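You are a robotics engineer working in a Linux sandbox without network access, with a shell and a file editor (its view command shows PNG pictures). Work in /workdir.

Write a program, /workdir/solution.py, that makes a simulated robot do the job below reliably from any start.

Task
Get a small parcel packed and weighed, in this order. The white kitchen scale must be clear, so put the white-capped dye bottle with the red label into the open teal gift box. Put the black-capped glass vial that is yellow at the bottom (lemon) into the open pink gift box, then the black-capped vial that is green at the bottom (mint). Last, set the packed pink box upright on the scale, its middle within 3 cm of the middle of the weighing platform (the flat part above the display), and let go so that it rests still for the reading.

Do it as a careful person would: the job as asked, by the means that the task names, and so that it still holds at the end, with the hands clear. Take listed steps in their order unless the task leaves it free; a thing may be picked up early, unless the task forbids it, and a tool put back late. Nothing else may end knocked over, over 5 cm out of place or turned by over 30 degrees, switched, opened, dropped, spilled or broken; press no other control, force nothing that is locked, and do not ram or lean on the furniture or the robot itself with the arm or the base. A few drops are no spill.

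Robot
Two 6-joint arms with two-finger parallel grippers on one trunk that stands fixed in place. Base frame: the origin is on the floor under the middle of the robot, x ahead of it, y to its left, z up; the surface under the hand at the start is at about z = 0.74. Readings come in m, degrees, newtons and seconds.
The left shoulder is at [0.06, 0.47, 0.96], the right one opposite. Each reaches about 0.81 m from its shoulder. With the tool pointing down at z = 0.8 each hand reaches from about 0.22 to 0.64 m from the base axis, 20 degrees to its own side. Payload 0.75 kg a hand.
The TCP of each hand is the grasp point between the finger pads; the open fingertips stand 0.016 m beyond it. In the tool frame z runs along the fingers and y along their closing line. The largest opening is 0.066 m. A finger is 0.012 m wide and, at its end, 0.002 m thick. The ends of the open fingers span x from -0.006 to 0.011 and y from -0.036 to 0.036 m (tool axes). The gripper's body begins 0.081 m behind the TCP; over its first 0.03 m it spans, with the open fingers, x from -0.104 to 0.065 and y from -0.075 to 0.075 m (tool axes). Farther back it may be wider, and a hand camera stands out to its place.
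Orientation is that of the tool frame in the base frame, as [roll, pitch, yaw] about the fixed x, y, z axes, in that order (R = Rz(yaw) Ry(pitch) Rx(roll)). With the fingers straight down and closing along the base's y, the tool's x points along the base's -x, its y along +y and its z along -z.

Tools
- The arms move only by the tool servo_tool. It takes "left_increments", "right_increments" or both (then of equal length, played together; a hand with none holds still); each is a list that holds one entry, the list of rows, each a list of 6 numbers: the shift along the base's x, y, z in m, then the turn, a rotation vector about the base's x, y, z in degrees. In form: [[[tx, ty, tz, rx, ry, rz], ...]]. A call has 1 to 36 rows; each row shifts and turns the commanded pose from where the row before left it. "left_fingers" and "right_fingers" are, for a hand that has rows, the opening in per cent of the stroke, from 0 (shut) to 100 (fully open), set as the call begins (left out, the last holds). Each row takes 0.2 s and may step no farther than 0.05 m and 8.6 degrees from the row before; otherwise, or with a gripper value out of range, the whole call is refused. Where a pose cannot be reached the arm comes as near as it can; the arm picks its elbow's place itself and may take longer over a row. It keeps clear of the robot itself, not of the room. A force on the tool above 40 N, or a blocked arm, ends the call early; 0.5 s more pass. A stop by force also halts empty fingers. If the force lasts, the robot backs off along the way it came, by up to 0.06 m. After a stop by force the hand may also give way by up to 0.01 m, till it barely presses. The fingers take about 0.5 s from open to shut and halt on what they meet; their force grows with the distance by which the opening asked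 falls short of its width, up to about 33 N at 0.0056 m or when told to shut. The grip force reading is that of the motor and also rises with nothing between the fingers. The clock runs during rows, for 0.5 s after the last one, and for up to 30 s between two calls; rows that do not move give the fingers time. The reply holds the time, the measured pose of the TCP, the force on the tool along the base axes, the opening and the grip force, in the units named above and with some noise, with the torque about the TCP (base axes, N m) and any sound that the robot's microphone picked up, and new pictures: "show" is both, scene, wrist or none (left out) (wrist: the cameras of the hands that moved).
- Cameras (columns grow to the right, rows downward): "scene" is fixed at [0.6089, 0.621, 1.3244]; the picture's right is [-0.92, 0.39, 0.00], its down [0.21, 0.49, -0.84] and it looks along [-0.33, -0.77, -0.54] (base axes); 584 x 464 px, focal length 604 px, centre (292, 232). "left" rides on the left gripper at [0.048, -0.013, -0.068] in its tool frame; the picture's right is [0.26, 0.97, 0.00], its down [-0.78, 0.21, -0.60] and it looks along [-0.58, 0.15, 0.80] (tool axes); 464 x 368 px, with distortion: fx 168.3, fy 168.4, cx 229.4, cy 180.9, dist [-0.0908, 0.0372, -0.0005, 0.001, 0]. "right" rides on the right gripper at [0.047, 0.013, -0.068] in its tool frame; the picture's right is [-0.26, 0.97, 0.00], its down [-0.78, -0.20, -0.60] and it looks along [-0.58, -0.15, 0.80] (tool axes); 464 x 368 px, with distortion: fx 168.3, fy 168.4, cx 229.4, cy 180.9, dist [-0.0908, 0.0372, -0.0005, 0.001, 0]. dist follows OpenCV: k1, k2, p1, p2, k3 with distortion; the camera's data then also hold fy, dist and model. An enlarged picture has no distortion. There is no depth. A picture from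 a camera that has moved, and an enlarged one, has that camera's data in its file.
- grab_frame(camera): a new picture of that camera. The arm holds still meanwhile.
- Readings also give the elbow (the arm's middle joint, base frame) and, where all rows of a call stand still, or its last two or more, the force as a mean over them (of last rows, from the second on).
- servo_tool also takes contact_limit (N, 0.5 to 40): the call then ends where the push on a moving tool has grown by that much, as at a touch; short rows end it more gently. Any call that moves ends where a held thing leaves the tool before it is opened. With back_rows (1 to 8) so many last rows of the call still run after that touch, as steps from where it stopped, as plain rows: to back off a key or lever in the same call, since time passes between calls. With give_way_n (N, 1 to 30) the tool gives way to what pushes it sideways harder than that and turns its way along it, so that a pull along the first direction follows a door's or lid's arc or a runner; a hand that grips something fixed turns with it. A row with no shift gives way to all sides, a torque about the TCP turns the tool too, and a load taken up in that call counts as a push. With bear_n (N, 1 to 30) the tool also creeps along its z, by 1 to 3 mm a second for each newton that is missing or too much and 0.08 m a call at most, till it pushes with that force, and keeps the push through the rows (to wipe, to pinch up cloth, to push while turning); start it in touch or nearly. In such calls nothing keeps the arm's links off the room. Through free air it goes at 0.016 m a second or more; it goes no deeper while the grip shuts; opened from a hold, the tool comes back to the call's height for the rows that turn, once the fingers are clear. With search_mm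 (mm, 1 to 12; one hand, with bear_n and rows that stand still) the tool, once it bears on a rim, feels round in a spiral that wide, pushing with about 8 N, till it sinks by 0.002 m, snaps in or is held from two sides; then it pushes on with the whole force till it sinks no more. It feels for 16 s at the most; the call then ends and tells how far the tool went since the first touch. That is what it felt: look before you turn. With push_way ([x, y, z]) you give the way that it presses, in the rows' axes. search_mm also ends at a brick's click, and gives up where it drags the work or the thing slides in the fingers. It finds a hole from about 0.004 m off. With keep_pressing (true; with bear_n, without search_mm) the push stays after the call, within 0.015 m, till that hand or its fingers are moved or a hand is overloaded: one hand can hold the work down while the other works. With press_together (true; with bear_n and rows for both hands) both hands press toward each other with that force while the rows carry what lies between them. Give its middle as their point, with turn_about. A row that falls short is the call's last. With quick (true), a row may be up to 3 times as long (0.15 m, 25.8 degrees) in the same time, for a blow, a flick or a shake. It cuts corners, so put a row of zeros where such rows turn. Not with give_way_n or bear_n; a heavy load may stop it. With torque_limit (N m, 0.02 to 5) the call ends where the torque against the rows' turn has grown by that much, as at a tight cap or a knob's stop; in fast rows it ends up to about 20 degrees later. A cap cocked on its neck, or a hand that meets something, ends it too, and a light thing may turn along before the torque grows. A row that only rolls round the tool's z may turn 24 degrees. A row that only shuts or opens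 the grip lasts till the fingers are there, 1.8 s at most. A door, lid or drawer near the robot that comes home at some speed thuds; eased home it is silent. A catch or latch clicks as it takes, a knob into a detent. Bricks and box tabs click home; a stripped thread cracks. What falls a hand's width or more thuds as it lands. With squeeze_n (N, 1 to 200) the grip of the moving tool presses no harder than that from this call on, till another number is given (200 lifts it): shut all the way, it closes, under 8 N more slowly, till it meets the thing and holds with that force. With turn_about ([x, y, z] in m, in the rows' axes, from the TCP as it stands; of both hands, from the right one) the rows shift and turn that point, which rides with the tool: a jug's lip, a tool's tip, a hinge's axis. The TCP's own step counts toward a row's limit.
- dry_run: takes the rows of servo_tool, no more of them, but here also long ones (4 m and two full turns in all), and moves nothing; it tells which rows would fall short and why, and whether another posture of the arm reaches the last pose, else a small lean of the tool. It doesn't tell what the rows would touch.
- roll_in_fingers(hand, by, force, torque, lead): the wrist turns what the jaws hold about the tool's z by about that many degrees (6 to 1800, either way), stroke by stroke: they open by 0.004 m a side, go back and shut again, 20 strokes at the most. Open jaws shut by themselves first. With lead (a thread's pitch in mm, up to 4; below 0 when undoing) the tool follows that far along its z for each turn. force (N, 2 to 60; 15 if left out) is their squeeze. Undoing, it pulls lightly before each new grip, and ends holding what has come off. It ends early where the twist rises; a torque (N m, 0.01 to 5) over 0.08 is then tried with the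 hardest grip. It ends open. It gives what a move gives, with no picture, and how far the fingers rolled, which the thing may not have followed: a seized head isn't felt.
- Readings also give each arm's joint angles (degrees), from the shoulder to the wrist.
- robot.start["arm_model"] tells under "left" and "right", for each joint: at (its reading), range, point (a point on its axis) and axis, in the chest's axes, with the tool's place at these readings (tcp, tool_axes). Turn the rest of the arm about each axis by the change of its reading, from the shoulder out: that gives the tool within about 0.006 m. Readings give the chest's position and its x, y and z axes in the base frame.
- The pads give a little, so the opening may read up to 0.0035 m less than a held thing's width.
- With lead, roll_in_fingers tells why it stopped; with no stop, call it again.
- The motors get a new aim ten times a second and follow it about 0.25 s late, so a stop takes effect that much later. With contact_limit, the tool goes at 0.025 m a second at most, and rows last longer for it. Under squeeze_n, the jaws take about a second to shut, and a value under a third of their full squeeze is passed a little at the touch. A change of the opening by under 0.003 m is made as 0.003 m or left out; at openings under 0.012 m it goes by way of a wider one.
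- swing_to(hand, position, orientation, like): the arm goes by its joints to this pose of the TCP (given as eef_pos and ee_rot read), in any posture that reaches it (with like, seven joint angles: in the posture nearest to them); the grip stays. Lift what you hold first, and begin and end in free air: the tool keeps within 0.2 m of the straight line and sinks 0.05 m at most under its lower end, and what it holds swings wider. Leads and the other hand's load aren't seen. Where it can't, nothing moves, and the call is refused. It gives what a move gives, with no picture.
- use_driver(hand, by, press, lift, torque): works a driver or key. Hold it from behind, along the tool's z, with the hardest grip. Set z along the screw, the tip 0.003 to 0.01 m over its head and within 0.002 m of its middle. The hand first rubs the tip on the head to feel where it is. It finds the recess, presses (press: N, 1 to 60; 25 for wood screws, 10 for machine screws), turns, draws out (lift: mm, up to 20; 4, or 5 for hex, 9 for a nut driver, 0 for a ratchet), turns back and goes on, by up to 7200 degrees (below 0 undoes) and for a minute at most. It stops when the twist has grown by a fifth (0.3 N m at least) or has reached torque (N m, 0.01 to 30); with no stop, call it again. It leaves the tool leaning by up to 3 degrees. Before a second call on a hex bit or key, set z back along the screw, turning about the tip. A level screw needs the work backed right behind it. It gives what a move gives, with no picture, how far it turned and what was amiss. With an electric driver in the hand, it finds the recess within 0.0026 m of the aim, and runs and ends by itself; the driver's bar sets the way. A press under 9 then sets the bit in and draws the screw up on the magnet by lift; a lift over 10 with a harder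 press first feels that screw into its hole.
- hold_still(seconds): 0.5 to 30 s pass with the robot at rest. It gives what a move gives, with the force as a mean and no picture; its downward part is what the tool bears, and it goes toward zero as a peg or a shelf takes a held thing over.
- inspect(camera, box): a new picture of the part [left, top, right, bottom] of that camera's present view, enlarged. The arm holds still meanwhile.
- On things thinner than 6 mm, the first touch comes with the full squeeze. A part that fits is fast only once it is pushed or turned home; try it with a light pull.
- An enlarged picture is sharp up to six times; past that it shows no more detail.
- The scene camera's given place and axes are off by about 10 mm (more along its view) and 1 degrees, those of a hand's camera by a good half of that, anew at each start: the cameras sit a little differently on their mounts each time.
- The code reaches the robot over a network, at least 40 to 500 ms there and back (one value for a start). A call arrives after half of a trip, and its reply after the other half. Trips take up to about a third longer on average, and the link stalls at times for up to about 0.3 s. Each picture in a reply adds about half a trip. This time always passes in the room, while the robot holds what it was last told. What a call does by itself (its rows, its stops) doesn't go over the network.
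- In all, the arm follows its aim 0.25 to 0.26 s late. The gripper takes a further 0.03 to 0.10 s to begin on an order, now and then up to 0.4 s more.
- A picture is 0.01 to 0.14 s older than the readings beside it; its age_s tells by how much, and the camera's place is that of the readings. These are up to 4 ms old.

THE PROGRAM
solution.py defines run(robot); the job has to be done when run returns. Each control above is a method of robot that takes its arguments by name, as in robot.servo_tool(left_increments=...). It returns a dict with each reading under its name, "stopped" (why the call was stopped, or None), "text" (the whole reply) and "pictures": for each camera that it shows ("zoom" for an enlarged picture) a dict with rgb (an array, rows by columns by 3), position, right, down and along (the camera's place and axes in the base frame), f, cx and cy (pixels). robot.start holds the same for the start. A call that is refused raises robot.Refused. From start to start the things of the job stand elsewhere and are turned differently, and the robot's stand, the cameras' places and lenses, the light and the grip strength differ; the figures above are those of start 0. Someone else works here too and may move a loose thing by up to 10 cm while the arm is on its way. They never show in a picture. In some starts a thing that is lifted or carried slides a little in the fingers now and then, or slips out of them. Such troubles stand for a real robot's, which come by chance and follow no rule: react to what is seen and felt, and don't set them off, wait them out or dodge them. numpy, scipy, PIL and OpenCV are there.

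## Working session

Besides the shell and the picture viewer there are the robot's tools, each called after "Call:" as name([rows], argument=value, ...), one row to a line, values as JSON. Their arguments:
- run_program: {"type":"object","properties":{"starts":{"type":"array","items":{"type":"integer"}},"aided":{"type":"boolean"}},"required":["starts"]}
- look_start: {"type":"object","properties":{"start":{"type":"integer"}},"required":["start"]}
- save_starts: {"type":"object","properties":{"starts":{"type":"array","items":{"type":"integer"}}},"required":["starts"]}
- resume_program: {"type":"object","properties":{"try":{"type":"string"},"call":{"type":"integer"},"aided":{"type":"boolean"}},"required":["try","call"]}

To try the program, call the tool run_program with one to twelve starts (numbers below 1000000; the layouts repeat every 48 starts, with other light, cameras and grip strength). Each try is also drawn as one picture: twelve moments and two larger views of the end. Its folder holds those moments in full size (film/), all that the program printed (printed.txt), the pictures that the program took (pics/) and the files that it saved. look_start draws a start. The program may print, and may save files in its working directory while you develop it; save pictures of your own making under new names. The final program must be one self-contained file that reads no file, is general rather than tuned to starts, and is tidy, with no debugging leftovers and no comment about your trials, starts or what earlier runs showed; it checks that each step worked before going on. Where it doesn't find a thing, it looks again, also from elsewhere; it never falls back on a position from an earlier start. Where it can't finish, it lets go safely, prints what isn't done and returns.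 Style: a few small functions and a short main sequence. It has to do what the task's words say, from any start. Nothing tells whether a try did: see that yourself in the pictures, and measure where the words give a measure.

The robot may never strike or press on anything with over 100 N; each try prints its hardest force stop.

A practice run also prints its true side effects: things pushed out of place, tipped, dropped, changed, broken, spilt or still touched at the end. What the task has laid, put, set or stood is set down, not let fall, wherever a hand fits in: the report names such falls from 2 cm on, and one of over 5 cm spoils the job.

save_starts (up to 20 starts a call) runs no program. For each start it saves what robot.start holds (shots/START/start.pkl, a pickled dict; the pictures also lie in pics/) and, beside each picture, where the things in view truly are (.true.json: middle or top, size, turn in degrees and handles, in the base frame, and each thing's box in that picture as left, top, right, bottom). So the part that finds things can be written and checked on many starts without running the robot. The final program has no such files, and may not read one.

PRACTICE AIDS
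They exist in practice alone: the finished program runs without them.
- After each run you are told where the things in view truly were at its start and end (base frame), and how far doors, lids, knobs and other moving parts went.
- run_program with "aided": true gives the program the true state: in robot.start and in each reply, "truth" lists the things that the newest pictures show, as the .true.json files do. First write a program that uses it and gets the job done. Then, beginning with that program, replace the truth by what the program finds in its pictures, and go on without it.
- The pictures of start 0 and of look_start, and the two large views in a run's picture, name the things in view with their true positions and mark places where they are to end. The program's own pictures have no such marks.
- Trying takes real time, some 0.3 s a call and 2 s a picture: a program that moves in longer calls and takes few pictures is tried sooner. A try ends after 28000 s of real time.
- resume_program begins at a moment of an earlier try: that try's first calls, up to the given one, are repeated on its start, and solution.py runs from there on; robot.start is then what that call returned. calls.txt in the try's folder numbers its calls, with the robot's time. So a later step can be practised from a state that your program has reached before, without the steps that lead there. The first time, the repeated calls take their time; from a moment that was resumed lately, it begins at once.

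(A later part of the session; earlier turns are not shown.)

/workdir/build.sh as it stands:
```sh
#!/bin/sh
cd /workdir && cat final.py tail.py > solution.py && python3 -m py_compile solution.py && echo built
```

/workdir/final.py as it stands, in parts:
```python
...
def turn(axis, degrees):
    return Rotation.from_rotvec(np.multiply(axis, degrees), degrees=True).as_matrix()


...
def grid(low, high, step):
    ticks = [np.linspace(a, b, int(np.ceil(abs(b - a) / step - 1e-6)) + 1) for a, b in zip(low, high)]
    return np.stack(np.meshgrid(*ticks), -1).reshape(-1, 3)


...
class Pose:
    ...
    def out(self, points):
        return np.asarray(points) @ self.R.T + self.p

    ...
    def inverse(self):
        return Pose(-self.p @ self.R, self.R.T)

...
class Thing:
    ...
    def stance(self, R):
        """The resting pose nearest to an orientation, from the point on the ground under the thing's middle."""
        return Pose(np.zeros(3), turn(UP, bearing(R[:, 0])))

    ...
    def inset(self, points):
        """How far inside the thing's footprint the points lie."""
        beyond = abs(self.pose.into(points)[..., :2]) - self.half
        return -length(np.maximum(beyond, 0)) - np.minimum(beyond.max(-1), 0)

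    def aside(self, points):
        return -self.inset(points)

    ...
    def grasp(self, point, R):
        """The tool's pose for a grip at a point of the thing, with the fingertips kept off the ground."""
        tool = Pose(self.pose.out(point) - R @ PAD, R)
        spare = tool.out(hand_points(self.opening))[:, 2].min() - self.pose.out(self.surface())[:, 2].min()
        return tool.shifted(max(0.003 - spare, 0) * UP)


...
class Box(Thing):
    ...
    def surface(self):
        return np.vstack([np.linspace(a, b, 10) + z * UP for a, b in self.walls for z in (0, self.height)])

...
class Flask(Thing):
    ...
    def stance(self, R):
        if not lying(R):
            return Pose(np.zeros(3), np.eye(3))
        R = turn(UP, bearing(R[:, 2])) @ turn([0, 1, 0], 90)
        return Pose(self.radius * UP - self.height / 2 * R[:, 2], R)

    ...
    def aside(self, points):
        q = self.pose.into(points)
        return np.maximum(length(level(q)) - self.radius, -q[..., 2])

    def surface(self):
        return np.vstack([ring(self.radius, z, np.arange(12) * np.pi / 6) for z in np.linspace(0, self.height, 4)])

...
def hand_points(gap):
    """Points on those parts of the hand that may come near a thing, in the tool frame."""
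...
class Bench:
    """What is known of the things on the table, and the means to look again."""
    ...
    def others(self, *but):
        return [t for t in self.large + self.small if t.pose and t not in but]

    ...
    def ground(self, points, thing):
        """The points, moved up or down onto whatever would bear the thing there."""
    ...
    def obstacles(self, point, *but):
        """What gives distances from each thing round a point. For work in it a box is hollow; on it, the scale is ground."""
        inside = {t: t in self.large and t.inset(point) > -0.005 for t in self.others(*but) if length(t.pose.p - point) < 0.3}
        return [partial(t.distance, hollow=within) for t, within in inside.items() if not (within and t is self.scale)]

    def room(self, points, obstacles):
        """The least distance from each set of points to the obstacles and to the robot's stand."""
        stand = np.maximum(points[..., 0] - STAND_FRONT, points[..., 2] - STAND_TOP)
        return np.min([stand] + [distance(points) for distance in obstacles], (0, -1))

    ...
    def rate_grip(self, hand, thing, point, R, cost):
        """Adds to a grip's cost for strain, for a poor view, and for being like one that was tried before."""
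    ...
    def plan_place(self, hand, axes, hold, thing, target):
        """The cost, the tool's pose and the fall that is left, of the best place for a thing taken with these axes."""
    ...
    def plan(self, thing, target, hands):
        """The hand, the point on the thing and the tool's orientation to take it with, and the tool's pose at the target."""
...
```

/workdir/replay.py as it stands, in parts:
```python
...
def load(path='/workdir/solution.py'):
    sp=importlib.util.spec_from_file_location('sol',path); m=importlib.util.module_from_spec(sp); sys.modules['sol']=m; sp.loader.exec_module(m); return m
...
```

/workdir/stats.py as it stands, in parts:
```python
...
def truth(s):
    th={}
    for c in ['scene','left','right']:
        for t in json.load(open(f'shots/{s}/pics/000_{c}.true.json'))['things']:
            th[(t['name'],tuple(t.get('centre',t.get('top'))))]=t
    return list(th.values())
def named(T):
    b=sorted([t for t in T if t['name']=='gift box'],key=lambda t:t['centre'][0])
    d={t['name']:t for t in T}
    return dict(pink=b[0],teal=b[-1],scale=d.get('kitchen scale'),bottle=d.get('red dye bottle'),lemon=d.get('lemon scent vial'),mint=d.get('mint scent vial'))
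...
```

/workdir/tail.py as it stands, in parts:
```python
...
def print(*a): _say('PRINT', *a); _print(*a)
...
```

```bash
cd /workdir && grep -l 'plan(' t*.py; for f in $(grep -l 'plan(' t*.py | grep -v tail | tail -3); do echo "--- $f"; cat $f; done; cat replay.py
```

```text
t15.py
--- t15.py
# offline: plan feasibility for upright and lying things over the layouts
from replay import *; from stats import truth,named; import time,sys
S=load('/workdir/final.py')
class R0:
    def __init__(s,st): s.start=st
b=S.Bench(R0(pickle.load(open('shots/0/start.pkl','rb'))))
for h in b.hands: h.reading=dict(h.reading); h.reading[h.name+'_eef_pos']=h.rest.p
def setup(s):
    N=named(truth(s))
    P=lambda t,z,yaw=0:S.Pose(np.r_[t['centre'][:2],z],S.turn(S.UP,yaw))
    b.scale.pose=P(N['scale'],.74,N['scale']['yaw']+90); b.pink.pose=P(N['pink'],.74,N['pink']['yaw']); b.teal.pose=P(N['teal'],.74,N['teal']['yaw'])
    b.bottle.pose=P(N['bottle'],.758); b.lemon.pose=P(N['lemon'],.74) if N['lemon'] else S.Pose(b.scale.pose.out(b.scale.pan)*[1,1,0]+[.122,-.13,.74],np.eye(3))
    b.mint.pose=P(N['mint'],.74) if N['mint'] else S.Pose(b.scale.pose.out(b.scale.pan)*[1,1,0]+[.062,-.38,.74],np.eye(3))
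    b.pink.contents=[]; b.teal.contents=[]
def report(th,tg):
    t0=time.time()
    try: hand,pt,R=b.plan(th,tg,b.hands)
    except S.Setback as e: return None,'NONE'
    tool=th.grasp(pt,R); c,_,_,_=b.rate_grip(hand,th,pt,R,0); room=b.room(tool.out(S.hand_points(th.opening)),b.obstacles(th.pose.out(pt),*([th] if th in b.small else th.contents)))
    hold=tool.inverse()*th.pose; c2,goal,fall=b.plan_place(hand,R,hold,th,tg)
    room2=b.room(goal.out(np.vstack([S.hand_points(th.width+.02),hold.out(th.surface())])),b.obstacles(tg.pose.p,th,*th.contents))
    return goal*hold,f'{hand.name[0]} t{np.degrees(np.arccos(min(1,-R[2,2]))):.0f} b{np.degrees(np.arcsin(R[2,1])):.0f} c{c:.2f} r{room*1000:.0f} | c{c2:.2f} r{room2*1000:.0f} f{fall*1000:.0f} {time.time()-t0:.0f}s'
if __name__=='__main__':
  rng=np.random.default_rng(int(sys.argv[1]))
  for s in range(int(sys.argv[1]),48,4):
    out=[]
    for name,tg in(('bottle','teal'),('lemon','pink'),('mint','pink')):
        setup(s); th=getattr(b,name)
        if name!='bottle': b.bottle.pose=b.teal.pose
        if name=='mint': b.lemon.pose=S.Pose(b.pink.pose.out([.02,0,.004]),np.eye(3)); b.pink.contents=[b.lemon]
        for _ in range(50):
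            a=rng.uniform(0,360); st=th.stance(S.turn(S.UP,a+rng.normal()*25)@S.turn([0,1,0],90)); old=th.pose
            g=b.ground((old.p+S.turn(S.UP,a)@[rng.uniform(.025,.055),0,0])[None],th)[0]; th.pose=S.Pose(g+st.p,st.R)
            if b.room(th.pose.out(th.surface())+[0,0,.001],b.obstacles(g,th))>0: break
            th.pose=old
        out.append(report(th,getattr(b,tg))[1])
    print(s,' || '.join(out),flush=True)
import sys, pickle, importlib.util, numpy as np
class Diverged(BaseException): pass
class Replay:
    class Refused(Exception): pass
    def __init__(s, L, stop=10**9): s.L=L; s.i=1; s.start=L[0][2]; s.stop=stop
    def __getattr__(s,k):
        def f(**kw):
            if s.i>=min(len(s.L),s.stop) or s.L[s.i][0]!=k: raise Diverged(f'{s.i} {k}')
            s.i+=1; return s.L[s.i-1][2]
        return f
def load(path='/workdir/solution.py'):
    sp=importlib.util.spec_from_file_location('sol',path); m=importlib.util.module_from_spec(sp); sys.modules['sol']=m; sp.loader.exec_module(m); return m
def log(run): return pickle.load(open(f'/workdir/runs/{run}/log.pkl','rb'))
```

```bash
cd /workdir && cat > t38.py <<'E'
# offline: plan feasibility after one thing has been moved, or has fallen over
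from replay import *; from stats import truth,named; import time,sys,os
S=load(os.environ.get('SOL','/workdir/final.py'))
class R0:
    def __init__(s,st): s.start=st
b=S.Bench(R0(pickle.load(open('shots/0/start.pkl','rb'))))
for h in b.hands: h.reading=dict(h.reading); h.reading[h.name+'_eef_pos']=h.rest.p
def setup(s):
    N=named(truth(s))
    P=lambda t,z,yaw=0:S.Pose(np.r_[t['centre'][:2],z],S.turn(S.UP,yaw))
    b.scale.pose=P(N['scale'],.74,N['scale']['yaw']+90); b.pink.pose=P(N['pink'],.74,N['pink']['yaw']); b.teal.pose=P(N['teal'],.74,N['teal']['yaw'])
    b.bottle.pose=P(N['bottle'],.758); b.lemon.pose=S.Pose(b.scale.pose.out(b.scale.pan)*[1,1,0]+[.122,-.13,.74],np.eye(3))
    b.mint.pose=S.Pose(b.scale.pose.out(b.scale.pan)*[1,1,0]+[.062,-.38,.74],np.eye(3))
    b.pink.contents=[]; b.teal.contents=[]
def move(th,rng,gap):
    for _ in range(300):
        p=th.pose.p+S.turn(S.UP,rng.uniform(0,360))[:,0]*rng.uniform(.05,.1); new=S.Pose(b.ground(p[None],th)[0] if th in b.small else p,S.turn(S.UP,rng.uniform(-20,20))@th.pose.R)
        pts=new.out(th.surface() if th in b.small else S.grid([-th.half[0],-th.half[1],.01],[th.half[0],th.half[1],.01],.008))
        if pts[:,0].min()>.19 and all(o.aside(pts).min()>gap or (o is b.scale and th is b.bottle and o.inset(pts).min()>.005) for o in b.others(th,*([b.bottle] if th is b.scale else []))):
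            if th is b.scale: b.bottle.pose=new*th.pose.inverse()*b.bottle.pose
            th.pose=new; return min(o.aside(pts).min() for o in b.others(th,b.bottle) if o is not b.scale)
def fell(th,rng):
    for _ in range(300):
        a=rng.uniform(0,360); st=th.stance(S.turn(S.UP,a+rng.normal()*25)@S.turn([0,1,0],90)); old=th.pose
        g=b.ground((old.p+S.turn(S.UP,a)@[rng.uniform(.025,.06),0,0])[None],th)[0]; th.pose=S.Pose(g+st.p,st.R)
        if b.room(th.pose.out(th.surface())+[0,0,.001],b.obstacles(g,th))>0: return min(o.aside(th.pose.out(th.surface())).min() for o in (b.pink,b.teal))
        th.pose=old
def report(th,tg):
    try: hand,pt,R,goal=b.plan(th,tg,b.hands)
    except S.Setback as e: return None,'NONE'
    tool=th.grasp(pt,R); c=b.rate_grip(hand,th,pt,R,0)[0]; room=b.room(tool.out(S.hand_points(th.opening)),b.obstacles(th.pose.out(pt),*([th] if th in b.small else th.contents)))
    hold=tool.inverse()*th.pose; c2,goal,fall=b.plan_place(hand,R,hold,th,tg)
    room2=b.room(goal.out(np.vstack([S.hand_points(th.width+.02),hold.out(th.surface())])),b.obstacles(tg.pose.p,th,*th.contents))
    return goal*hold,f'{hand.name[0]}{np.degrees(np.arccos(min(1,-R[2,2]))):.0f} c{c:.1f} r{room*1000:.0f} c{c2:.1f} r{room2*1000:.0f}'+(f' f{fall*1000:.0f}' if fall else '')+(' !!' if min(room,room2)<.007 or max(c,c2)>1.5 else '')
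STEPS=[(b.bottle,b.teal),(b.lemon,b.pink),(b.mint,b.pink),(b.pink,b.scale)]
def case(s,name,mode):
    rng=np.random.default_rng([s,len(name),ord(name[0])]); setup(s); th=getattr(b,name)
    d=move(th,rng,.015) if mode=='move' else fell(th,rng); out=[]
    for t,tg in STEPS:
        if th in(t,tg) or (th in b.large and t in b.small and t.pose.p[2]<.75 and th.aside(t.pose.p)<.07):
            pose,txt=report(t,tg); out.append(f'{t.name[:4]} {txt}')
        else: pose=None
        t.pose=pose or S.Pose(tg.pose.out([.02*(1-2*len(tg.contents)),0,.004]),np.eye(3)); tg.contents.append(t)
    b.scale.contents=[]
    return f'{s} {name} {th.pose.p.round(2) if False else ""} gap{(d or 0)*1000:.0f}: '+' | '.join(out)
if __name__=='__main__':
  for s in range(int(sys.argv[2]),48,int(sys.argv[3])):
    for name in (('bottle','lemon','mint','pink','teal','scale') if sys.argv[1]=='move' else ('bottle','lemon','mint')):
        print(case(s,name,sys.argv[1]),flush=True)
E
(OMP_NUM_THREADS=1 timeout 560 python3 t38.py move 0 2 > a.txt 2>&1 &) ; OMP_NUM_THREADS=1 timeout 560 python3 t38.py move 1 2 > b.txt 2>&1; cat a.txt b.txt | wc -l; cat a.txt b.txt | grep -E 'NONE|!!|Error'
```

```text
288
0 pink  gap28: lemo l24 c0.9 r6 c0.2 r13 !! | mint r0 c0.0 r40 c0.2 r15 | pink l20 c0.1 r17 c0.1 r82
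6 lemon  gap40: lemo l28 c1.2 r5 c0.5 r11 !!
16 lemon  gap18: lemo NONE
18 pink  gap52: lemo r20 c1.5 r8 c0.1 r19 !! | mint r4 c0.0 r25 c0.1 r25 | pink r40 c0.4 r17 c0.2 r49
28 lemon  gap106: lemo l40 c1.6 r23 c1.3 r5 !!
28 pink  gap67: lemo l40 c0.3 r44 c1.7 r5 !! | mint r8 c0.0 r27 c0.1 r19 | pink l40 c0.6 r17 c0.4 r61
28 teal  gap119: dye  l32 c0.3 r140 c1.9 r1 !!
36 bottle  gap57: dye  l40 c0.5 r62 c1.4 r7 !!
36 teal  gap163: dye  l28 c0.3 r57 c1.3 r7 !!
44 teal  gap35: dye  l36 c0.3 r103 c2.1 r0 !! | lemo r24 c0.4 r24 c0.5 r11
11 pink  gap19: lemo r24 c2.3 r1 c0.3 r13 !! | mint r0 c0.0 r35 c0.3 r12 | pink r32 c0.2 r17 c0.2 r63
11 teal  gap155: dye  l44 c0.6 r66 c2.1 r2 !!
19 lemon  gap106: lemo r44 c0.9 r44 c1.4 r6 !!
19 teal  gap110: dye  l44 c0.6 r46 c1.8 r6 !!
31 pink  gap19: lemo l28 c0.1 r33 c0.8 r10 | mint r0 c1.2 r7 c0.3 r12 !! | pink l24 c0.2 r17 c0.2 r81
33 pink  gap20: lemo r24 c0.4 r39 c0.8 r10 | mint r0 c0.9 r6 c0.1 r19 !! | pink l44 c0.8 r14 c0.6 r26
37 lemon  gap24: lemo r44 c1.0 r13 c1.8 r6 !!
45 teal  gap40: dye  l40 c0.5 r88 c1.6 r10 !! | lemo r24 c0.4 r39 c0.4 r12
```

```bash
cd /workdir && (OMP_NUM_THREADS=1 timeout 570 python3 t38.py fell 0 2 > a.txt 2>&1 &) ; OMP_NUM_THREADS=1 timeout 570 python3 t38.py fell 1 2 > b.txt 2>&1; cat a.txt b.txt | wc -l; cat a.txt b.txt | grep -E 'NONE|!!|Error'; cat a.txt b.txt | grep -o ' f[0-9]*' | sort | uniq -c
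```

```text
60
0 mint  gap82: mint r17 c0.0 r28 c0.7 r7 !!
10 bottle  gap51: dye  l8 c0.0 r24 c2.0 r4 f15 !!
10 mint  gap97: mint r17 c0.1 r29 c0.8 r6 !!
12 bottle  gap122: dye  l16 c0.0 r47 c1.0 r7 f15 !!
16 lemon  gap22: lemo l34 c1.2 r4 c1.5 r4 f8 !!
18 lemon  gap72: lemo l32 c0.2 r29 c2.0 r0 !!
3 mint  gap141: mint r25 c0.0 r140 c1.1 r5 f15 !!
5 lemon  gap28: lemo l27 c0.4 r30 c1.1 r6 f15 !!
7 lemon  gap14: lemo r34 c1.1 r6 c0.1 r18 !!
7 mint  gap24: mint r25 c0.0 r25 c0.8 r6 !!
9 mint  gap99: mint r25 c0.1 r100 c0.9 r5 f8 !!
15 mint  gap91: mint r25 c0.0 r98 c0.8 r7 !!
17 mint  gap76: mint r17 c0.0 r43 c1.2 r4 f8 !!
     13  f15
     29  f8
```

```bash
cd /workdir && ./build.sh
```

```text
built
```

Call:
run_program(starts=[0,16,20,64,65,66,67,68,69,70,71,72], aided=true)

```text
start 0: the program ran to its end; ended at 238 s after 153 calls; force stops 0; side effects: none; picture: runs/016_start0/film.png
truly, at the start (base frame, m): red dye bottle middle [0.358, 0.15, 0.792], turned -90.0 degrees; gift box middle [0.58, 0.144, 0.788], turned -103.0 degrees; lemon scent vial middle [0.48, 0.02, 0.768], turned -90.0 degrees; gift box middle [0.34, -0.099, 0.788], turned 73.0 degrees; mint scent vial middle [0.42, -0.23, 0.768], turned -90.0 degrees; kitchen scale pan top [0.358, 0.15, 0.758], turned -90.0 degrees; vial cap middle [0.42, -0.23, 0.793], turned -90.0 degrees; red dye lid middle [0.358, 0.15, 0.833], turned to -0.0 degrees (shut 0.0, open 165.0); bottle cap middle [0.358, 0.15, 0.823], turned -90.0 degrees; vial cap middle [0.48, 0.02, 0.793], turned -90.0 degrees; kitchen scale tare button middle [0.254, 0.095, 0.759], slid to -0.0 (shut 0.0, open 0.002); kitchen scale middle [0.34, 0.15, 0.749], turned -90.0 degrees; spare cup middle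 [0.53, -0.26, 0.763], turned -90.0 degrees; stir stick middle [0.59, -0.14, 0.741], turned 70.0 degrees; spare cup middle [0.515, -0.36, 0.763], turned -90.0 degrees
truly, at the end (base frame, m): red dye bottle middle [0.567, 0.146, 0.778], turned -90.0 degrees; gift box middle [0.58, 0.144, 0.788], turned -103.0 degrees; lemon scent vial middle [0.409, 0.16, 0.79], turned -147.0 degrees; gift box middle [0.361, 0.148, 0.806], turned 98.0 degrees; mint scent vial middle [0.416, 0.122, 0.79], turned 21.0 degrees; kitchen scale pan top [0.358, 0.15, 0.758], turned -90.0 degrees; vial cap middle [0.409, 0.16, 0.815], turned -147.0 degrees; measuring jug middle [0.515, -0.525, 0.812], turned -90.0 degrees; kitchen scale middle [0.34, 0.15, 0.749], turned -90.0 degrees; vial cap middle [0.416, 0.122, 0.815], turned 21.0 degrees; spare cup middle [0.515, -0.36, 0.763], turned -90.0 degrees; kitchen scale tare button middle [0.254, 0.095, 0.759], slid to -0.0 (shut 0.0, open 0.002); spare cup middle [0.53, -0.26, 0.763], turned -90.0 degrees
truly, parts that move: red dye lid turns from 0 (shut) to 165 (open) degrees: -0 at the start, -0 to -0 on the way, -0 at the end; kitchen scale tare button slides from 0 (shut) to 2 (open) mm: -0 at the start, -0 to -0 on the way, -0 at the end; mould lid turns from 0 (shut) to 172 (open) degrees: -0 at the start, -0 to -0 on the way, -0 at the end
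Trying again: the pink box has slipped out
The parcel is packed and stands on the scale.

start 16: the program ran to its end; ended at 239 s after 154 calls; force stops 0; side effects: none; picture: runs/016_start16/film.png
truly, at the start (base frame, m): red dye bottle middle [0.408, 0.15, 0.792], turned -90.0 degrees; gift box middle [0.583, 0.135, 0.788], turned 92.0 degrees; lemon scent vial middle [0.53, 0.02, 0.768], turned -90.0 degrees; gift box middle [0.4, -0.112, 0.788], turned -2.0 degrees; mint scent vial middle [0.47, -0.23, 0.768], turned -90.0 degrees; kitchen scale pan top [0.408, 0.15, 0.758], turned -90.0 degrees; red dye lid middle [0.408, 0.15, 0.833], turned to -0.0 degrees (shut 0.0, open 165.0); bottle cap middle [0.408, 0.15, 0.823], turned -90.0 degrees; kitchen scale middle [0.39, 0.15, 0.749], turned -90.0 degrees; vial cap middle [0.47, -0.23, 0.793], turned -90.0 degrees; kitchen scale tare button middle [0.304, 0.095, 0.759], slid to -0.0 (shut 0.0, open 0.002); vial cap middle [0.53, 0.02, 0.793], turned -90.0 degrees; spare cup middle [0.58, -0.26, 0.763], turned -90.0 degrees; stir stick middle [0.64, -0.14, 0.741], turned 70.0 degrees; spare cup middle [0.565, -0.36, 0.763], turned -90.0 degrees
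truly, at the end (base frame, m): red dye bottle middle [0.571, 0.142, 0.778], turned -71.0 degrees; gift box middle [0.583, 0.135, 0.788], turned 92.0 degrees; lemon scent vial middle [0.415, 0.158, 0.79], turned -78.0 degrees; gift box middle [0.42, 0.156, 0.806], turned 90.0 degrees; mint scent vial middle [0.458, 0.155, 0.79], turned 0.0 degrees; kitchen scale pan top [0.408, 0.15, 0.758], turned -90.0 degrees; vial cap middle [0.415, 0.158, 0.815], turned -78.0 degrees; vial cap middle [0.458, 0.155, 0.815], turned 0.0 degrees; kitchen scale middle [0.39, 0.15, 0.749], turned -90.0 degrees; kitchen scale tare button middle [0.304, 0.095, 0.759], slid to -0.0 (shut 0.0, open 0.002); measuring jug middle [0.565, -0.525, 0.812], turned -90.0 degrees; spare cup middle [0.565, -0.36, 0.763], turned -90.0 degrees
truly, parts that move: red dye lid turns from 0 (shut) to 165 (open) degrees: -0 at the start, -0 to -0 on the way, -0 at the end; kitchen scale tare button slides from 0 (shut) to 2 (open) mm: -0 at the start, -0 to -0 on the way, -0 at the end; mould lid turns from 0 (shut) to 172 (open) degrees: -0 at the start, -0 to -0 on the way, -0 at the end
The parcel is packed and stands on the scale.

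start 20: the program ran to its end; ended at 190 s after 145 calls; force stops 0; side effects: none; picture: runs/016_start20/film.png
truly, at the start (base frame, m): red dye bottle middle [0.358, 0.15, 0.792], turned -90.0 degrees; gift box middle [0.536, 0.219, 0.788], turned 94.0 degrees; lemon scent vial middle [0.48, 0.02, 0.768], turned -90.0 degrees; gift box middle [0.394, -0.086, 0.788], turned 162.0 degrees; mint scent vial middle [0.42, -0.23, 0.768], turned -90.0 degrees; kitchen scale pan top [0.358, 0.15, 0.758], turned -90.0 degrees; red dye lid middle [0.358, 0.15, 0.833], turned to -0.0 degrees (shut 0.0, open 165.0); bottle cap middle [0.358, 0.15, 0.823], turned -90.0 degrees; kitchen scale middle [0.34, 0.15, 0.749], turned -90.0 degrees; vial cap middle [0.42, -0.23, 0.793], turned -90.0 degrees; kitchen scale tare button middle [0.254, 0.095, 0.759], slid to -0.0 (shut 0.0, open 0.002); vial cap middle [0.48, 0.02, 0.793], turned -90.0 degrees; spare cup middle [0.53, -0.26, 0.763], turned -90.0 degrees; stir stick middle [0.59, -0.14, 0.741], turned 70.0 degrees; spare cup middle [0.515, -0.36, 0.763], turned -90.0 degrees
truly, at the end (base frame, m): red dye bottle middle [0.521, 0.218, 0.778], turned -50.0 degrees; gift box middle [0.536, 0.219, 0.788], turned 94.0 degrees; lemon scent vial middle [0.373, 0.151, 0.79], turned -128.0 degrees; gift box middle [0.368, 0.151, 0.806], turned 93.0 degrees; mint scent vial middle [0.339, 0.147, 0.79], turned -139.0 degrees; kitchen scale pan top [0.358, 0.15, 0.758], turned -90.0 degrees; vial cap middle [0.339, 0.147, 0.815], turned -139.0 degrees; vial cap middle [0.373, 0.151, 0.815], turned -128.0 degrees; kitchen scale middle [0.34, 0.15, 0.749], turned -90.0 degrees; kitchen scale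 tare button middle [0.254, 0.095, 0.759], slid to -0.0 (shut 0.0, open 0.002); measuring jug middle [0.515, -0.525, 0.812], turned -90.0 degrees; red dye lid middle [0.521, 0.217, 0.819], turned to -0.0 degrees (shut 0.0, open 165.0); bottle cap middle [0.521, 0.218, 0.809], turned -50.0 degrees; spare cup middle [0.515, -0.36, 0.763], turned -90.0 degrees; spare cup middle [0.53, -0.26, 0.763], turned -90.0 degrees
truly, parts that move: red dye lid turns from 0 (shut) to 165 (open) degrees: -0 at the start, -0 to -0 on the way, -0 at the end; kitchen scale tare button slides from 0 (shut) to 2 (open) mm: -0 at the start, -0 to -0 on the way, -0 at the end; mould lid turns from 0 (shut) to 172 (open) degrees: -0 at the start, -0 to -0 on the way, -0 at the end
The parcel is packed and stands on the scale.

start 64: the program ran to its end; ended at 183 s after 149 calls; force stops 0; side effects: none; picture: runs/016_start64/film.png
truly, at the start (base frame, m): red dye bottle middle [0.408, 0.15, 0.792], turned -90.0 degrees; gift box middle [0.583, 0.135, 0.788], turned 92.0 degrees; lemon scent vial middle [0.53, 0.02, 0.768], turned -90.0 degrees; gift box middle [0.4, -0.112, 0.788], turned -2.0 degrees; mint scent vial middle [0.47, -0.23, 0.768], turned -90.0 degrees; kitchen scale pan top [0.408, 0.15, 0.758], turned -90.0 degrees; red dye lid middle [0.408, 0.15, 0.833], turned to -0.0 degrees (shut 0.0, open 165.0); bottle cap middle [0.408, 0.15, 0.823], turned -90.0 degrees; kitchen scale tare button middle [0.304, 0.095, 0.759], slid to -0.0 (shut 0.0, open 0.002); kitchen scale middle [0.39, 0.15, 0.749], turned -90.0 degrees; vial cap middle [0.53, 0.02, 0.793], turned -90.0 degrees; vial cap middle [0.47, -0.23, 0.793], turned -90.0 degrees
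truly, at the end (base frame, m): red dye bottle middle [0.573, 0.147, 0.778], turned -71.0 degrees; gift box middle [0.586, 0.141, 0.788], turned 90.0 degrees; lemon scent vial middle [0.413, 0.15, 0.79], turned -24.0 degrees; gift box middle [0.421, 0.153, 0.806], turned 92.0 degrees; mint scent vial middle [0.421, 0.186, 0.79], turned -57.0 degrees; kitchen scale pan top [0.408, 0.15, 0.758], turned -90.0 degrees; vial cap middle [0.421, 0.186, 0.815], turned -57.0 degrees; vial cap middle [0.413, 0.15, 0.815], turned -24.0 degrees; kitchen scale middle [0.39, 0.15, 0.749], turned -90.0 degrees; kitchen scale tare button middle [0.304, 0.095, 0.759], slid to -0.0 (shut 0.0, open 0.002); measuring jug middle [0.565, -0.525, 0.812], turned -90.0 degrees; spare cup middle [0.565, -0.36, 0.763], turned -90.0 degrees
truly, parts that move: red dye lid turns from 0 (shut) to 165 (open) degrees: -0 at the start, -0 to -0 on the way, -0 at the end; kitchen scale tare button slides from 0 (shut) to 2 (open) mm: -0 at the start, -0 to -0 on the way, -0 at the end; mould lid turns from 0 (shut) to 172 (open) degrees: -0 at the start, -0 to -0 on the way, -0 at the end
The parcel is packed and stands on the scale.

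start 65: the program ran to its end; ended at 200 s after 131 calls; force stops 0; side effects: none; picture: runs/016_start65/film.png
truly, at the start (base frame, m): red dye bottle middle [0.358, 0.2, 0.792], turned -90.0 degrees; gift box middle [0.575, 0.273, 0.788], turned -100.0 degrees; lemon scent vial middle [0.48, 0.07, 0.768], turned -90.0 degrees; gift box middle [0.352, 0.01, 0.788], turned -22.0 degrees; mint scent vial middle [0.42, -0.18, 0.768], turned -90.0 degrees; kitchen scale pan top [0.358, 0.2, 0.758], turned -90.0 degrees; red dye lid middle [0.358, 0.2, 0.833], turned to -0.0 degrees (shut 0.0, open 165.0); bottle cap middle [0.358, 0.2, 0.823], turned -90.0 degrees; vial cap middle [0.48, 0.07, 0.793], turned -90.0 degrees; vial cap middle [0.42, -0.18, 0.793], turned -90.0 degrees; kitchen scale middle [0.34, 0.2, 0.749], turned -90.0 degrees; kitchen scale tare button middle [0.254, 0.145, 0.759], slid to -0.0 (shut 0.0, open 0.002); spare cup middle [0.53, -0.21, 0.763], turned -90.0 degrees; stir stick middle [0.59, -0.09, 0.741], turned 70.0 degrees; spare cup middle [0.515, -0.31, 0.763], turned -90.0 degrees
truly, at the end (base frame, m): red dye bottle middle [0.562, 0.277, 0.778], turned -60.0 degrees; gift box middle [0.575, 0.273, 0.788], turned -100.0 degrees; lemon scent vial middle [0.399, 0.207, 0.79], turned 6.0 degrees; gift box middle [0.362, 0.205, 0.806], turned -1.0 degrees; mint scent vial middle [0.351, 0.183, 0.79], turned -40.0 degrees; kitchen scale pan top [0.358, 0.2, 0.758], turned -90.0 degrees; vial cap middle [0.351, 0.183, 0.815], turned -40.0 degrees; vial cap middle [0.399, 0.207, 0.815], turned 6.0 degrees; kitchen scale middle [0.34, 0.2, 0.749], turned -90.0 degrees; kitchen scale tare button middle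 [0.254, 0.145, 0.759], slid to -0.0 (shut 0.0, open 0.002); measuring jug middle [0.515, -0.475, 0.812], turned -90.0 degrees; red dye lid middle [0.562, 0.276, 0.819], turned to -0.0 degrees (shut 0.0, open 165.0); bottle cap middle [0.562, 0.277, 0.809], turned -60.0 degrees
truly, parts that move: red dye lid turns from 0 (shut) to 165 (open) degrees: -0 at the start, -0 to -0 on the way, -0 at the end; kitchen scale tare button slides from 0 (shut) to 2 (open) mm: -0 at the start, -0 to -0 on the way, -0 at the end; mould lid turns from 0 (shut) to 172 (open) degrees: -0 at the start, -0 to -0 on the way, -0 at the end
The parcel is packed and stands on the scale.

start 66: the program ran to its end; ended at 220 s after 181 calls; force stops 0; side effects: none; picture: runs/016_start66/film.png
truly, at the start (base frame, m): red dye bottle middle [0.358, 0.15, 0.792], turned -90.0 degrees; gift box middle [0.562, 0.203, 0.788], turned 122.0 degrees; lemon scent vial middle [0.48, 0.02, 0.768], turned -90.0 degrees; gift box middle [0.391, -0.135, 0.788], turned -95.0 degrees; mint scent vial middle [0.42, -0.23, 0.768], turned -90.0 degrees; kitchen scale pan top [0.358, 0.15, 0.758], turned -90.0 degrees; red dye lid middle [0.358, 0.15, 0.833], turned to -0.0 degrees (shut 0.0, open 165.0); bottle cap middle [0.358, 0.15, 0.823], turned -90.0 degrees; vial cap middle [0.42, -0.23, 0.793], turned -90.0 degrees; kitchen scale middle [0.34, 0.15, 0.749], turned -90.0 degrees; kitchen scale tare button middle [0.254, 0.095, 0.759], slid to -0.0 (shut 0.0, open 0.002); vial cap middle [0.48, 0.02, 0.793], turned -90.0 degrees; spare cup middle [0.53, -0.26, 0.763], turned -90.0 degrees; stir stick middle [0.59, -0.14, 0.741], turned 70.0 degrees; spare cup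 middle [0.515, -0.36, 0.763], turned -90.0 degrees
truly, at the end (base frame, m): red dye bottle middle [0.551, 0.212, 0.778], turned -90.0 degrees; gift box middle [0.562, 0.203, 0.788], turned 122.0 degrees; lemon scent vial middle [0.352, 0.148, 0.79], turned -25.0 degrees; gift box middle [0.362, 0.154, 0.806], turned -5.0 degrees; mint scent vial middle [0.354, 0.181, 0.79], turned -81.0 degrees; kitchen scale pan top [0.358, 0.15, 0.758], turned -90.0 degrees; vial cap middle [0.354, 0.181, 0.815], turned -81.0 degrees; vial cap middle [0.352, 0.148, 0.815], turned -25.0 degrees; kitchen scale middle [0.34, 0.15, 0.749], turned -90.0 degrees; kitchen scale tare button middle [0.254, 0.095, 0.759], slid to -0.0 (shut 0.0, open 0.002); measuring jug middle [0.515, -0.525, 0.812], turned -90.0 degrees; red dye lid middle [0.551, 0.212, 0.819], turned to -0.0 degrees (shut 0.0, open 165.0); spare cup middle [0.53, -0.26, 0.763], turned -90.0 degrees; bottle cap middle [0.551, 0.212, 0.809], turned -90.0 degrees
truly, parts that move: red dye lid turns from 0 (shut) to 165 (open) degrees: -0 at the start, -0 to 0.3 on the way, -0 at the end; kitchen scale tare button slides from 0 (shut) to 2 (open) mm: -0 at the start, -0 to -0 on the way, -0 at the end; mould lid turns from 0 (shut) to 172 (open) degrees: -0 at the start, -0 to -0 on the way, -0 at the end
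Trying again: the lemon vial has slipped out
Trying again: the mint vial has slipped out
The parcel is packed and stands on the scale.

start 67: the program ran to its end; ended at 245 s after 138 calls; force stops 0; side effects: none; picture: runs/016_start67/film.png
truly, at the start (base frame, m): red dye bottle middle [0.408, 0.1, 0.792], turned -90.0 degrees; gift box middle [0.618, 0.167, 0.788], turned 177.0 degrees; lemon scent vial middle [0.53, -0.03, 0.768], turned -90.0 degrees; gift box middle [0.381, -0.088, 0.788], turned 164.0 degrees; mint scent vial middle [0.47, -0.28, 0.768], turned -90.0 degrees; kitchen scale pan top [0.408, 0.1, 0.758], turned -90.0 degrees; red dye lid middle [0.408, 0.1, 0.833], turned to -0.0 degrees (shut 0.0, open 165.0); bottle cap middle [0.408, 0.1, 0.823], turned -90.0 degrees; kitchen scale tare button middle [0.304, 0.045, 0.759], slid to -0.0 (shut 0.0, open 0.002); kitchen scale middle [0.39, 0.1, 0.749], turned -90.0 degrees; vial cap middle [0.53, -0.03, 0.793], turned -90.0 degrees; vial cap middle [0.47, -0.28, 0.793], turned -90.0 degrees; spare cup middle [0.58, -0.31, 0.763], turned -90.0 degrees
truly, at the end (base frame, m): red dye bottle middle [0.612, 0.167, 0.778], turned -9.0 degrees; gift box middle [0.618, 0.167, 0.788], turned 177.0 degrees; lemon scent vial middle [0.445, 0.102, 0.79], turned -143.0 degrees; gift box middle [0.415, 0.104, 0.806], turned 103.0 degrees; mint scent vial middle [0.4, 0.1, 0.79], turned -110.0 degrees; kitchen scale pan top [0.408, 0.1, 0.758], turned -90.0 degrees; vial cap middle [0.4, 0.1, 0.815], turned -110.0 degrees; vial cap middle [0.445, 0.102, 0.815], turned -143.0 degrees; kitchen scale middle [0.39, 0.1, 0.749], turned -90.0 degrees; kitchen scale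 tare button middle [0.304, 0.045, 0.759], slid to -0.0 (shut 0.0, open 0.002); spare cup middle [0.565, -0.41, 0.763], turned -90.0 degrees
truly, parts that move: red dye lid turns from 0 (shut) to 165 (open) degrees: -0 at the start, -0 to -0 on the way, -0 at the end; kitchen scale tare button slides from 0 (shut) to 2 (open) mm: -0 at the start, -0 to -0 on the way, -0 at the end; mould lid turns from 0 (shut) to 172 (open) degrees: -0 at the start, -0 to -0 on the way, -0 at the end
The parcel is packed and stands on the scale.

start 68: the program ran to its end; ended at 184 s after 140 calls; force stops 0; side effects: none; picture: runs/016_start68/film.png
truly, at the start (base frame, m): red dye bottle middle [0.358, 0.15, 0.792], turned -90.0 degrees; gift box middle [0.536, 0.219, 0.788], turned 94.0 degrees; lemon scent vial middle [0.48, 0.02, 0.768], turned -90.0 degrees; gift box middle [0.394, -0.086, 0.788], turned 162.0 degrees; mint scent vial middle [0.42, -0.23, 0.768], turned -90.0 degrees; kitchen scale pan top [0.358, 0.15, 0.758], turned -90.0 degrees; red dye lid middle [0.358, 0.15, 0.833], turned to -0.0 degrees (shut 0.0, open 165.0); bottle cap middle [0.358, 0.15, 0.823], turned -90.0 degrees; vial cap middle [0.42, -0.23, 0.793], turned -90.0 degrees; vial cap middle [0.48, 0.02, 0.793], turned -90.0 degrees; kitchen scale tare button middle [0.254, 0.095, 0.759], slid to -0.0 (shut 0.0, open 0.002); kitchen scale middle [0.34, 0.15, 0.749], turned -90.0 degrees; spare cup middle [0.53, -0.26, 0.763], turned -90.0 degrees; stir stick middle [0.59, -0.14, 0.741], turned 70.0 degrees
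truly, at the end (base frame, m): red dye bottle middle [0.52, 0.216, 0.778], turned -50.0 degrees; gift box middle [0.536, 0.219, 0.788], turned 94.0 degrees; lemon scent vial middle [0.368, 0.147, 0.79], turned -119.0 degrees; gift box middle [0.361, 0.149, 0.806], turned 93.0 degrees; mint scent vial middle [0.34, 0.153, 0.79], turned -149.0 degrees; kitchen scale pan top [0.358, 0.15, 0.758], turned -90.0 degrees; vial cap middle [0.34, 0.153, 0.815], turned -149.0 degrees; vial cap middle [0.369, 0.147, 0.815], turned -119.0 degrees; kitchen scale middle [0.34, 0.15, 0.749], turned -90.0 degrees; kitchen scale tare button middle [0.254, 0.095, 0.759], slid to -0.0 (shut 0.0, open 0.002); measuring jug middle [0.515, -0.525, 0.812], turned -90.0 degrees; red dye lid middle [0.52, 0.216, 0.819], turned to -0.0 degrees (shut 0.0, open 165.0); bottle cap middle [0.52, 0.216, 0.809], turned -50.0 degrees; spare cup middle [0.515, -0.36, 0.763], turned -90.0 degrees; spare cup middle [0.53, -0.26, 0.763], turned -90.0 degrees
truly, parts that move: red dye lid turns from 0 (shut) to 165 (open) degrees: -0 at the start, -0 to 0.1 on the way, -0 at the end; kitchen scale tare button slides from 0 (shut) to 2 (open) mm: -0 at the start, -0 to -0 on the way, -0 at the end; mould lid turns from 0 (shut) to 172 (open) degrees: -0 at the start, -0 to -0 on the way, -0 at the end
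The parcel is packed and stands on the scale.

start 69: the program ran to its end; ended at 154 s after 138 calls; force stops 0; side effects: none; picture: runs/016_start69/film.png
truly, at the start (base frame, m): red dye bottle middle [0.358, 0.1, 0.792], turned -90.0 degrees; gift box middle [0.549, 0.199, 0.788], turned 108.0 degrees; lemon scent vial middle [0.48, -0.03, 0.768], turned -90.0 degrees; gift box middle [0.274, -0.121, 0.788], turned -101.0 degrees; mint scent vial middle [0.42, -0.28, 0.768], turned -90.0 degrees; kitchen scale pan top [0.358, 0.1, 0.758], turned -90.0 degrees; red dye lid middle [0.358, 0.1, 0.833], turned to -0.0 degrees (shut 0.0, open 165.0); bottle cap middle [0.358, 0.1, 0.823], turned -90.0 degrees; vial cap middle [0.42, -0.28, 0.793], turned -90.0 degrees; vial cap middle [0.48, -0.03, 0.793], turned -90.0 degrees; kitchen scale tare button middle [0.254, 0.045, 0.759], slid to -0.0 (shut 0.0, open 0.002); kitchen scale middle [0.34, 0.1, 0.749], turned -90.0 degrees; spare cup middle [0.53, -0.31, 0.763], turned -90.0 degrees; stir stick middle [0.59, -0.19, 0.741], turned 70.0 degrees; spare cup middle [0.515, -0.41, 0.763], turned -90.0 degrees
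truly, at the end (base frame, m): red dye bottle middle [0.544, 0.214, 0.778], turned -100.0 degrees; gift box middle [0.549, 0.199, 0.788], turned 107.0 degrees; lemon scent vial middle [0.395, 0.106, 0.79], turned -116.0 degrees; gift box middle [0.359, 0.102, 0.806], turned -171.0 degrees; mint scent vial middle [0.344, 0.102, 0.79], turned -109.0 degrees; kitchen scale pan top [0.358, 0.1, 0.758], turned -90.0 degrees; vial cap middle [0.344, 0.102, 0.815], turned -109.0 degrees; spare cup middle [0.515, -0.41, 0.763], turned -90.0 degrees; vial cap middle [0.395, 0.106, 0.815], turned -116.0 degrees; measuring jug middle [0.515, -0.575, 0.812], turned -90.0 degrees; spare cup middle [0.53, -0.31, 0.763], turned -90.0 degrees; kitchen scale middle [0.34, 0.1, 0.749], turned -90.0 degrees; red dye lid middle [0.543, 0.215, 0.819], turned to 0.0 degrees (shut 0.0, open 165.0); kitchen scale tare button middle [0.254, 0.045, 0.759], slid to -0.0 (shut 0.0, open 0.002); bottle cap middle [0.544, 0.214, 0.809], turned -100.0 degrees
truly, parts that move: red dye lid turns from 0 (shut) to 165 (open) degrees: -0 at the start, -0 to -0 on the way, 0 at the end; kitchen scale tare button slides from 0 (shut) to 2 (open) mm: -0 at the start, -0 to -0 on the way, -0 at the end; mould lid turns from 0 (shut) to 172 (open) degrees: -0 at the start, -0 to -0 on the way, -0 at the end
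The parcel is packed and stands on the scale.

start 70: the program ran to its end; ended at 201 s after 145 calls; force stops 0; side effects: none; picture: runs/016_start70/film.png
truly, at the start (base frame, m): red dye bottle middle [0.358, 0.2, 0.792], turned -90.0 degrees; gift box middle [0.6, 0.296, 0.788], turned -1.0 degrees; lemon scent vial middle [0.48, 0.07, 0.768], turned -90.0 degrees; gift box middle [0.303, -0.028, 0.788], turned -7.0 degrees; mint scent vial middle [0.42, -0.18, 0.768], turned -90.0 degrees; kitchen scale pan top [0.358, 0.2, 0.758], turned -90.0 degrees; red dye lid middle [0.358, 0.2, 0.833], turned to -0.0 degrees (shut 0.0, open 165.0); bottle cap middle [0.358, 0.2, 0.823], turned -90.0 degrees; vial cap middle [0.42, -0.18, 0.793], turned -90.0 degrees; kitchen scale middle [0.34, 0.2, 0.749], turned -90.0 degrees; kitchen scale tare button middle [0.254, 0.145, 0.759], slid to -0.0 (shut 0.0, open 0.002); vial cap middle [0.48, 0.07, 0.793], turned -90.0 degrees; spare cup middle [0.53, -0.21, 0.763], turned -90.0 degrees
truly, at the end (base frame, m): red dye bottle middle [0.586, 0.297, 0.778], turned -60.0 degrees; gift box middle [0.6, 0.296, 0.788], turned -1.0 degrees; lemon scent vial middle [0.366, 0.184, 0.79], turned -100.0 degrees; gift box middle [0.356, 0.198, 0.806], turned 3.0 degrees; mint scent vial middle [0.348, 0.225, 0.79], turned -29.0 degrees; kitchen scale pan top [0.358, 0.2, 0.758], turned -90.0 degrees; vial cap middle [0.348, 0.225, 0.815], turned -29.0 degrees; vial cap middle [0.366, 0.184, 0.815], turned -100.0 degrees; kitchen scale middle [0.34, 0.2, 0.749], turned -90.0 degrees; kitchen scale tare button middle [0.254, 0.145, 0.759], slid to -0.0 (shut 0.0, open 0.002); measuring jug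 middle [0.515, -0.475, 0.812], turned -90.0 degrees; spare cup middle [0.515, -0.31, 0.763], turned -90.0 degrees; red dye lid middle [0.585, 0.297, 0.819], turned to -0.0 degrees (shut 0.0, open 165.0); bottle cap middle [0.586, 0.297, 0.809], turned -60.0 degrees
truly, parts that move: red dye lid turns from 0 (shut) to 165 (open) degrees: -0 at the start, -0 to -0 on the way, -0 at the end; kitchen scale tare button slides from 0 (shut) to 2 (open) mm: -0 at the start, -0 to -0 on the way, -0 at the end; mould lid turns from 0 (shut) to 172 (open) degrees: -0 at the start, -0 to -0 on the way, -0 at the end
The parcel is packed and stands on the scale.

start 71: the program ran to its end; ended at 209 s after 149 calls; force stops 0; side effects: none; picture: runs/016_start71/film.png
truly, at the start (base frame, m): red dye bottle middle [0.358, 0.15, 0.792], turned -90.0 degrees; gift box middle [0.603, 0.142, 0.788], turned -88.0 degrees; lemon scent vial middle [0.48, 0.02, 0.768], turned -90.0 degrees; gift box middle [0.303, -0.121, 0.788], turned -109.0 degrees; mint scent vial middle [0.42, -0.23, 0.768], turned -90.0 degrees; kitchen scale pan top [0.358, 0.15, 0.758], turned -90.0 degrees; red dye lid middle [0.358, 0.15, 0.833], turned to -0.0 degrees (shut 0.0, open 165.0); bottle cap middle [0.358, 0.15, 0.823], turned -90.0 degrees; vial cap middle [0.42, -0.23, 0.793], turned -90.0 degrees; kitchen scale tare button middle [0.254, 0.095, 0.759], slid to -0.0 (shut 0.0, open 0.002); kitchen scale middle [0.34, 0.15, 0.749], turned -90.0 degrees; vial cap middle [0.48, 0.02, 0.793], turned -90.0 degrees; spare cup middle [0.53, -0.26, 0.763], turned -90.0 degrees; spare cup middle [0.515, -0.36, 0.763], turned -90.0 degrees; stir stick middle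 [0.59, -0.14, 0.741], turned 70.0 degrees
truly, at the end (base frame, m): red dye bottle middle [0.583, 0.145, 0.778], turned -78.0 degrees; gift box middle [0.603, 0.142, 0.788], turned -88.0 degrees; lemon scent vial middle [0.345, 0.131, 0.79], turned -151.0 degrees; gift box middle [0.357, 0.135, 0.806], turned -91.0 degrees; mint scent vial middle [0.359, 0.165, 0.79], turned -52.0 degrees; kitchen scale pan top [0.358, 0.15, 0.758], turned -90.0 degrees; vial cap middle [0.359, 0.165, 0.815], turned -52.0 degrees; vial cap middle [0.345, 0.131, 0.815], turned -151.0 degrees; kitchen scale middle [0.34, 0.15, 0.749], turned -90.0 degrees; measuring jug middle [0.515, -0.525, 0.812], turned -90.0 degrees; kitchen scale tare button middle [0.254, 0.095, 0.759], slid to -0.0 (shut 0.0, open 0.002); spare cup middle [0.515, -0.36, 0.763], turned -90.0 degrees; spare cup middle [0.53, -0.26, 0.763], turned -90.0 degrees
truly, parts that move: red dye lid turns from 0 (shut) to 165 (open) degrees: -0 at the start, -0 to -0 on the way, -0 at the end; kitchen scale tare button slides from 0 (shut) to 2 (open) mm: -0 at the start, -0 to -0 on the way, -0 at the end; mould lid turns from 0 (shut) to 172 (open) degrees: -0 at the start, -0 to -0 on the way, -0 at the end
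The parcel is packed and stands on the scale.

start 72: the program ran to its end; ended at 188 s after 172 calls; force stops 0; side effects: none; picture: runs/016_start72/film.png
truly, at the start (base frame, m): red dye bottle middle [0.358, 0.1, 0.792], turned -90.0 degrees; gift box middle [0.535, 0.185, 0.788], turned -178.0 degrees; lemon scent vial middle [0.48, -0.03, 0.768], turned -90.0 degrees; gift box middle [0.374, -0.163, 0.788], turned -15.0 degrees; mint scent vial middle [0.42, -0.28, 0.768], turned -90.0 degrees; kitchen scale pan top [0.358, 0.1, 0.758], turned -90.0 degrees; vial cap middle [0.42, -0.28, 0.793], turned -90.0 degrees; red dye lid middle [0.358, 0.1, 0.833], turned to -0.0 degrees (shut 0.0, open 165.0); bottle cap middle [0.358, 0.1, 0.823], turned -90.0 degrees; vial cap middle [0.48, -0.03, 0.793], turned -90.0 degrees; spare cup middle [0.53, -0.31, 0.763], turned -90.0 degrees; kitchen scale tare button middle [0.254, 0.045, 0.759], slid to -0.0 (shut 0.0, open 0.002); kitchen scale middle [0.34, 0.1, 0.749], turned -90.0 degrees; spare cup middle [0.515, -0.41, 0.763], turned -90.0 degrees; stir stick middle [0.59, -0.19, 0.741], turned 70.0 degrees; measuring jug middle [0.515, -0.575, 0.812], turned -90.0 degrees
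truly, at the end (base frame, m): red dye bottle middle [0.518, 0.181, 0.778], turned -51.0 degrees; gift box middle [0.535, 0.185, 0.788], turned -178.0 degrees; lemon scent vial middle [0.393, 0.115, 0.79], turned -132.0 degrees; gift box middle [0.366, 0.106, 0.806], turned -75.0 degrees; mint scent vial middle [0.351, 0.103, 0.79], turned -143.0 degrees; kitchen scale pan top [0.358, 0.1, 0.758], turned -90.0 degrees; vial cap middle [0.351, 0.103, 0.815], turned -143.0 degrees; spare cup middle [0.515, -0.41, 0.763], turned -90.0 degrees; vial cap middle [0.393, 0.115, 0.815], turned -132.0 degrees; measuring jug middle [0.515, -0.575, 0.812], turned -90.0 degrees; spare cup middle [0.53, -0.31, 0.763], turned -90.0 degrees; kitchen scale middle [0.34, 0.1, 0.749], turned -90.0 degrees; red dye lid middle [0.518, 0.181, 0.819], turned to -0.0 degrees (shut 0.0, open 165.0); bottle cap middle [0.518, 0.181, 0.809], turned -51.0 degrees; kitchen scale tare button middle [0.254, 0.045, 0.759], slid to -0.0 (shut 0.0, open 0.002)
truly, parts that move: red dye lid turns from 0 (shut) to 165 (open) degrees: -0 at the start, -0 to 0.1 on the way, -0 at the end; kitchen scale tare button slides from 0 (shut) to 2 (open) mm: -0 at the start, -0 to -0 on the way, -0 at the end; mould lid turns from 0 (shut) to 172 (open) degrees: -0 at the start, -0 to -0 on the way, -0 at the end
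Trying again: the mint vial isn't where it was
The parcel is packed and stands on the scale.
```

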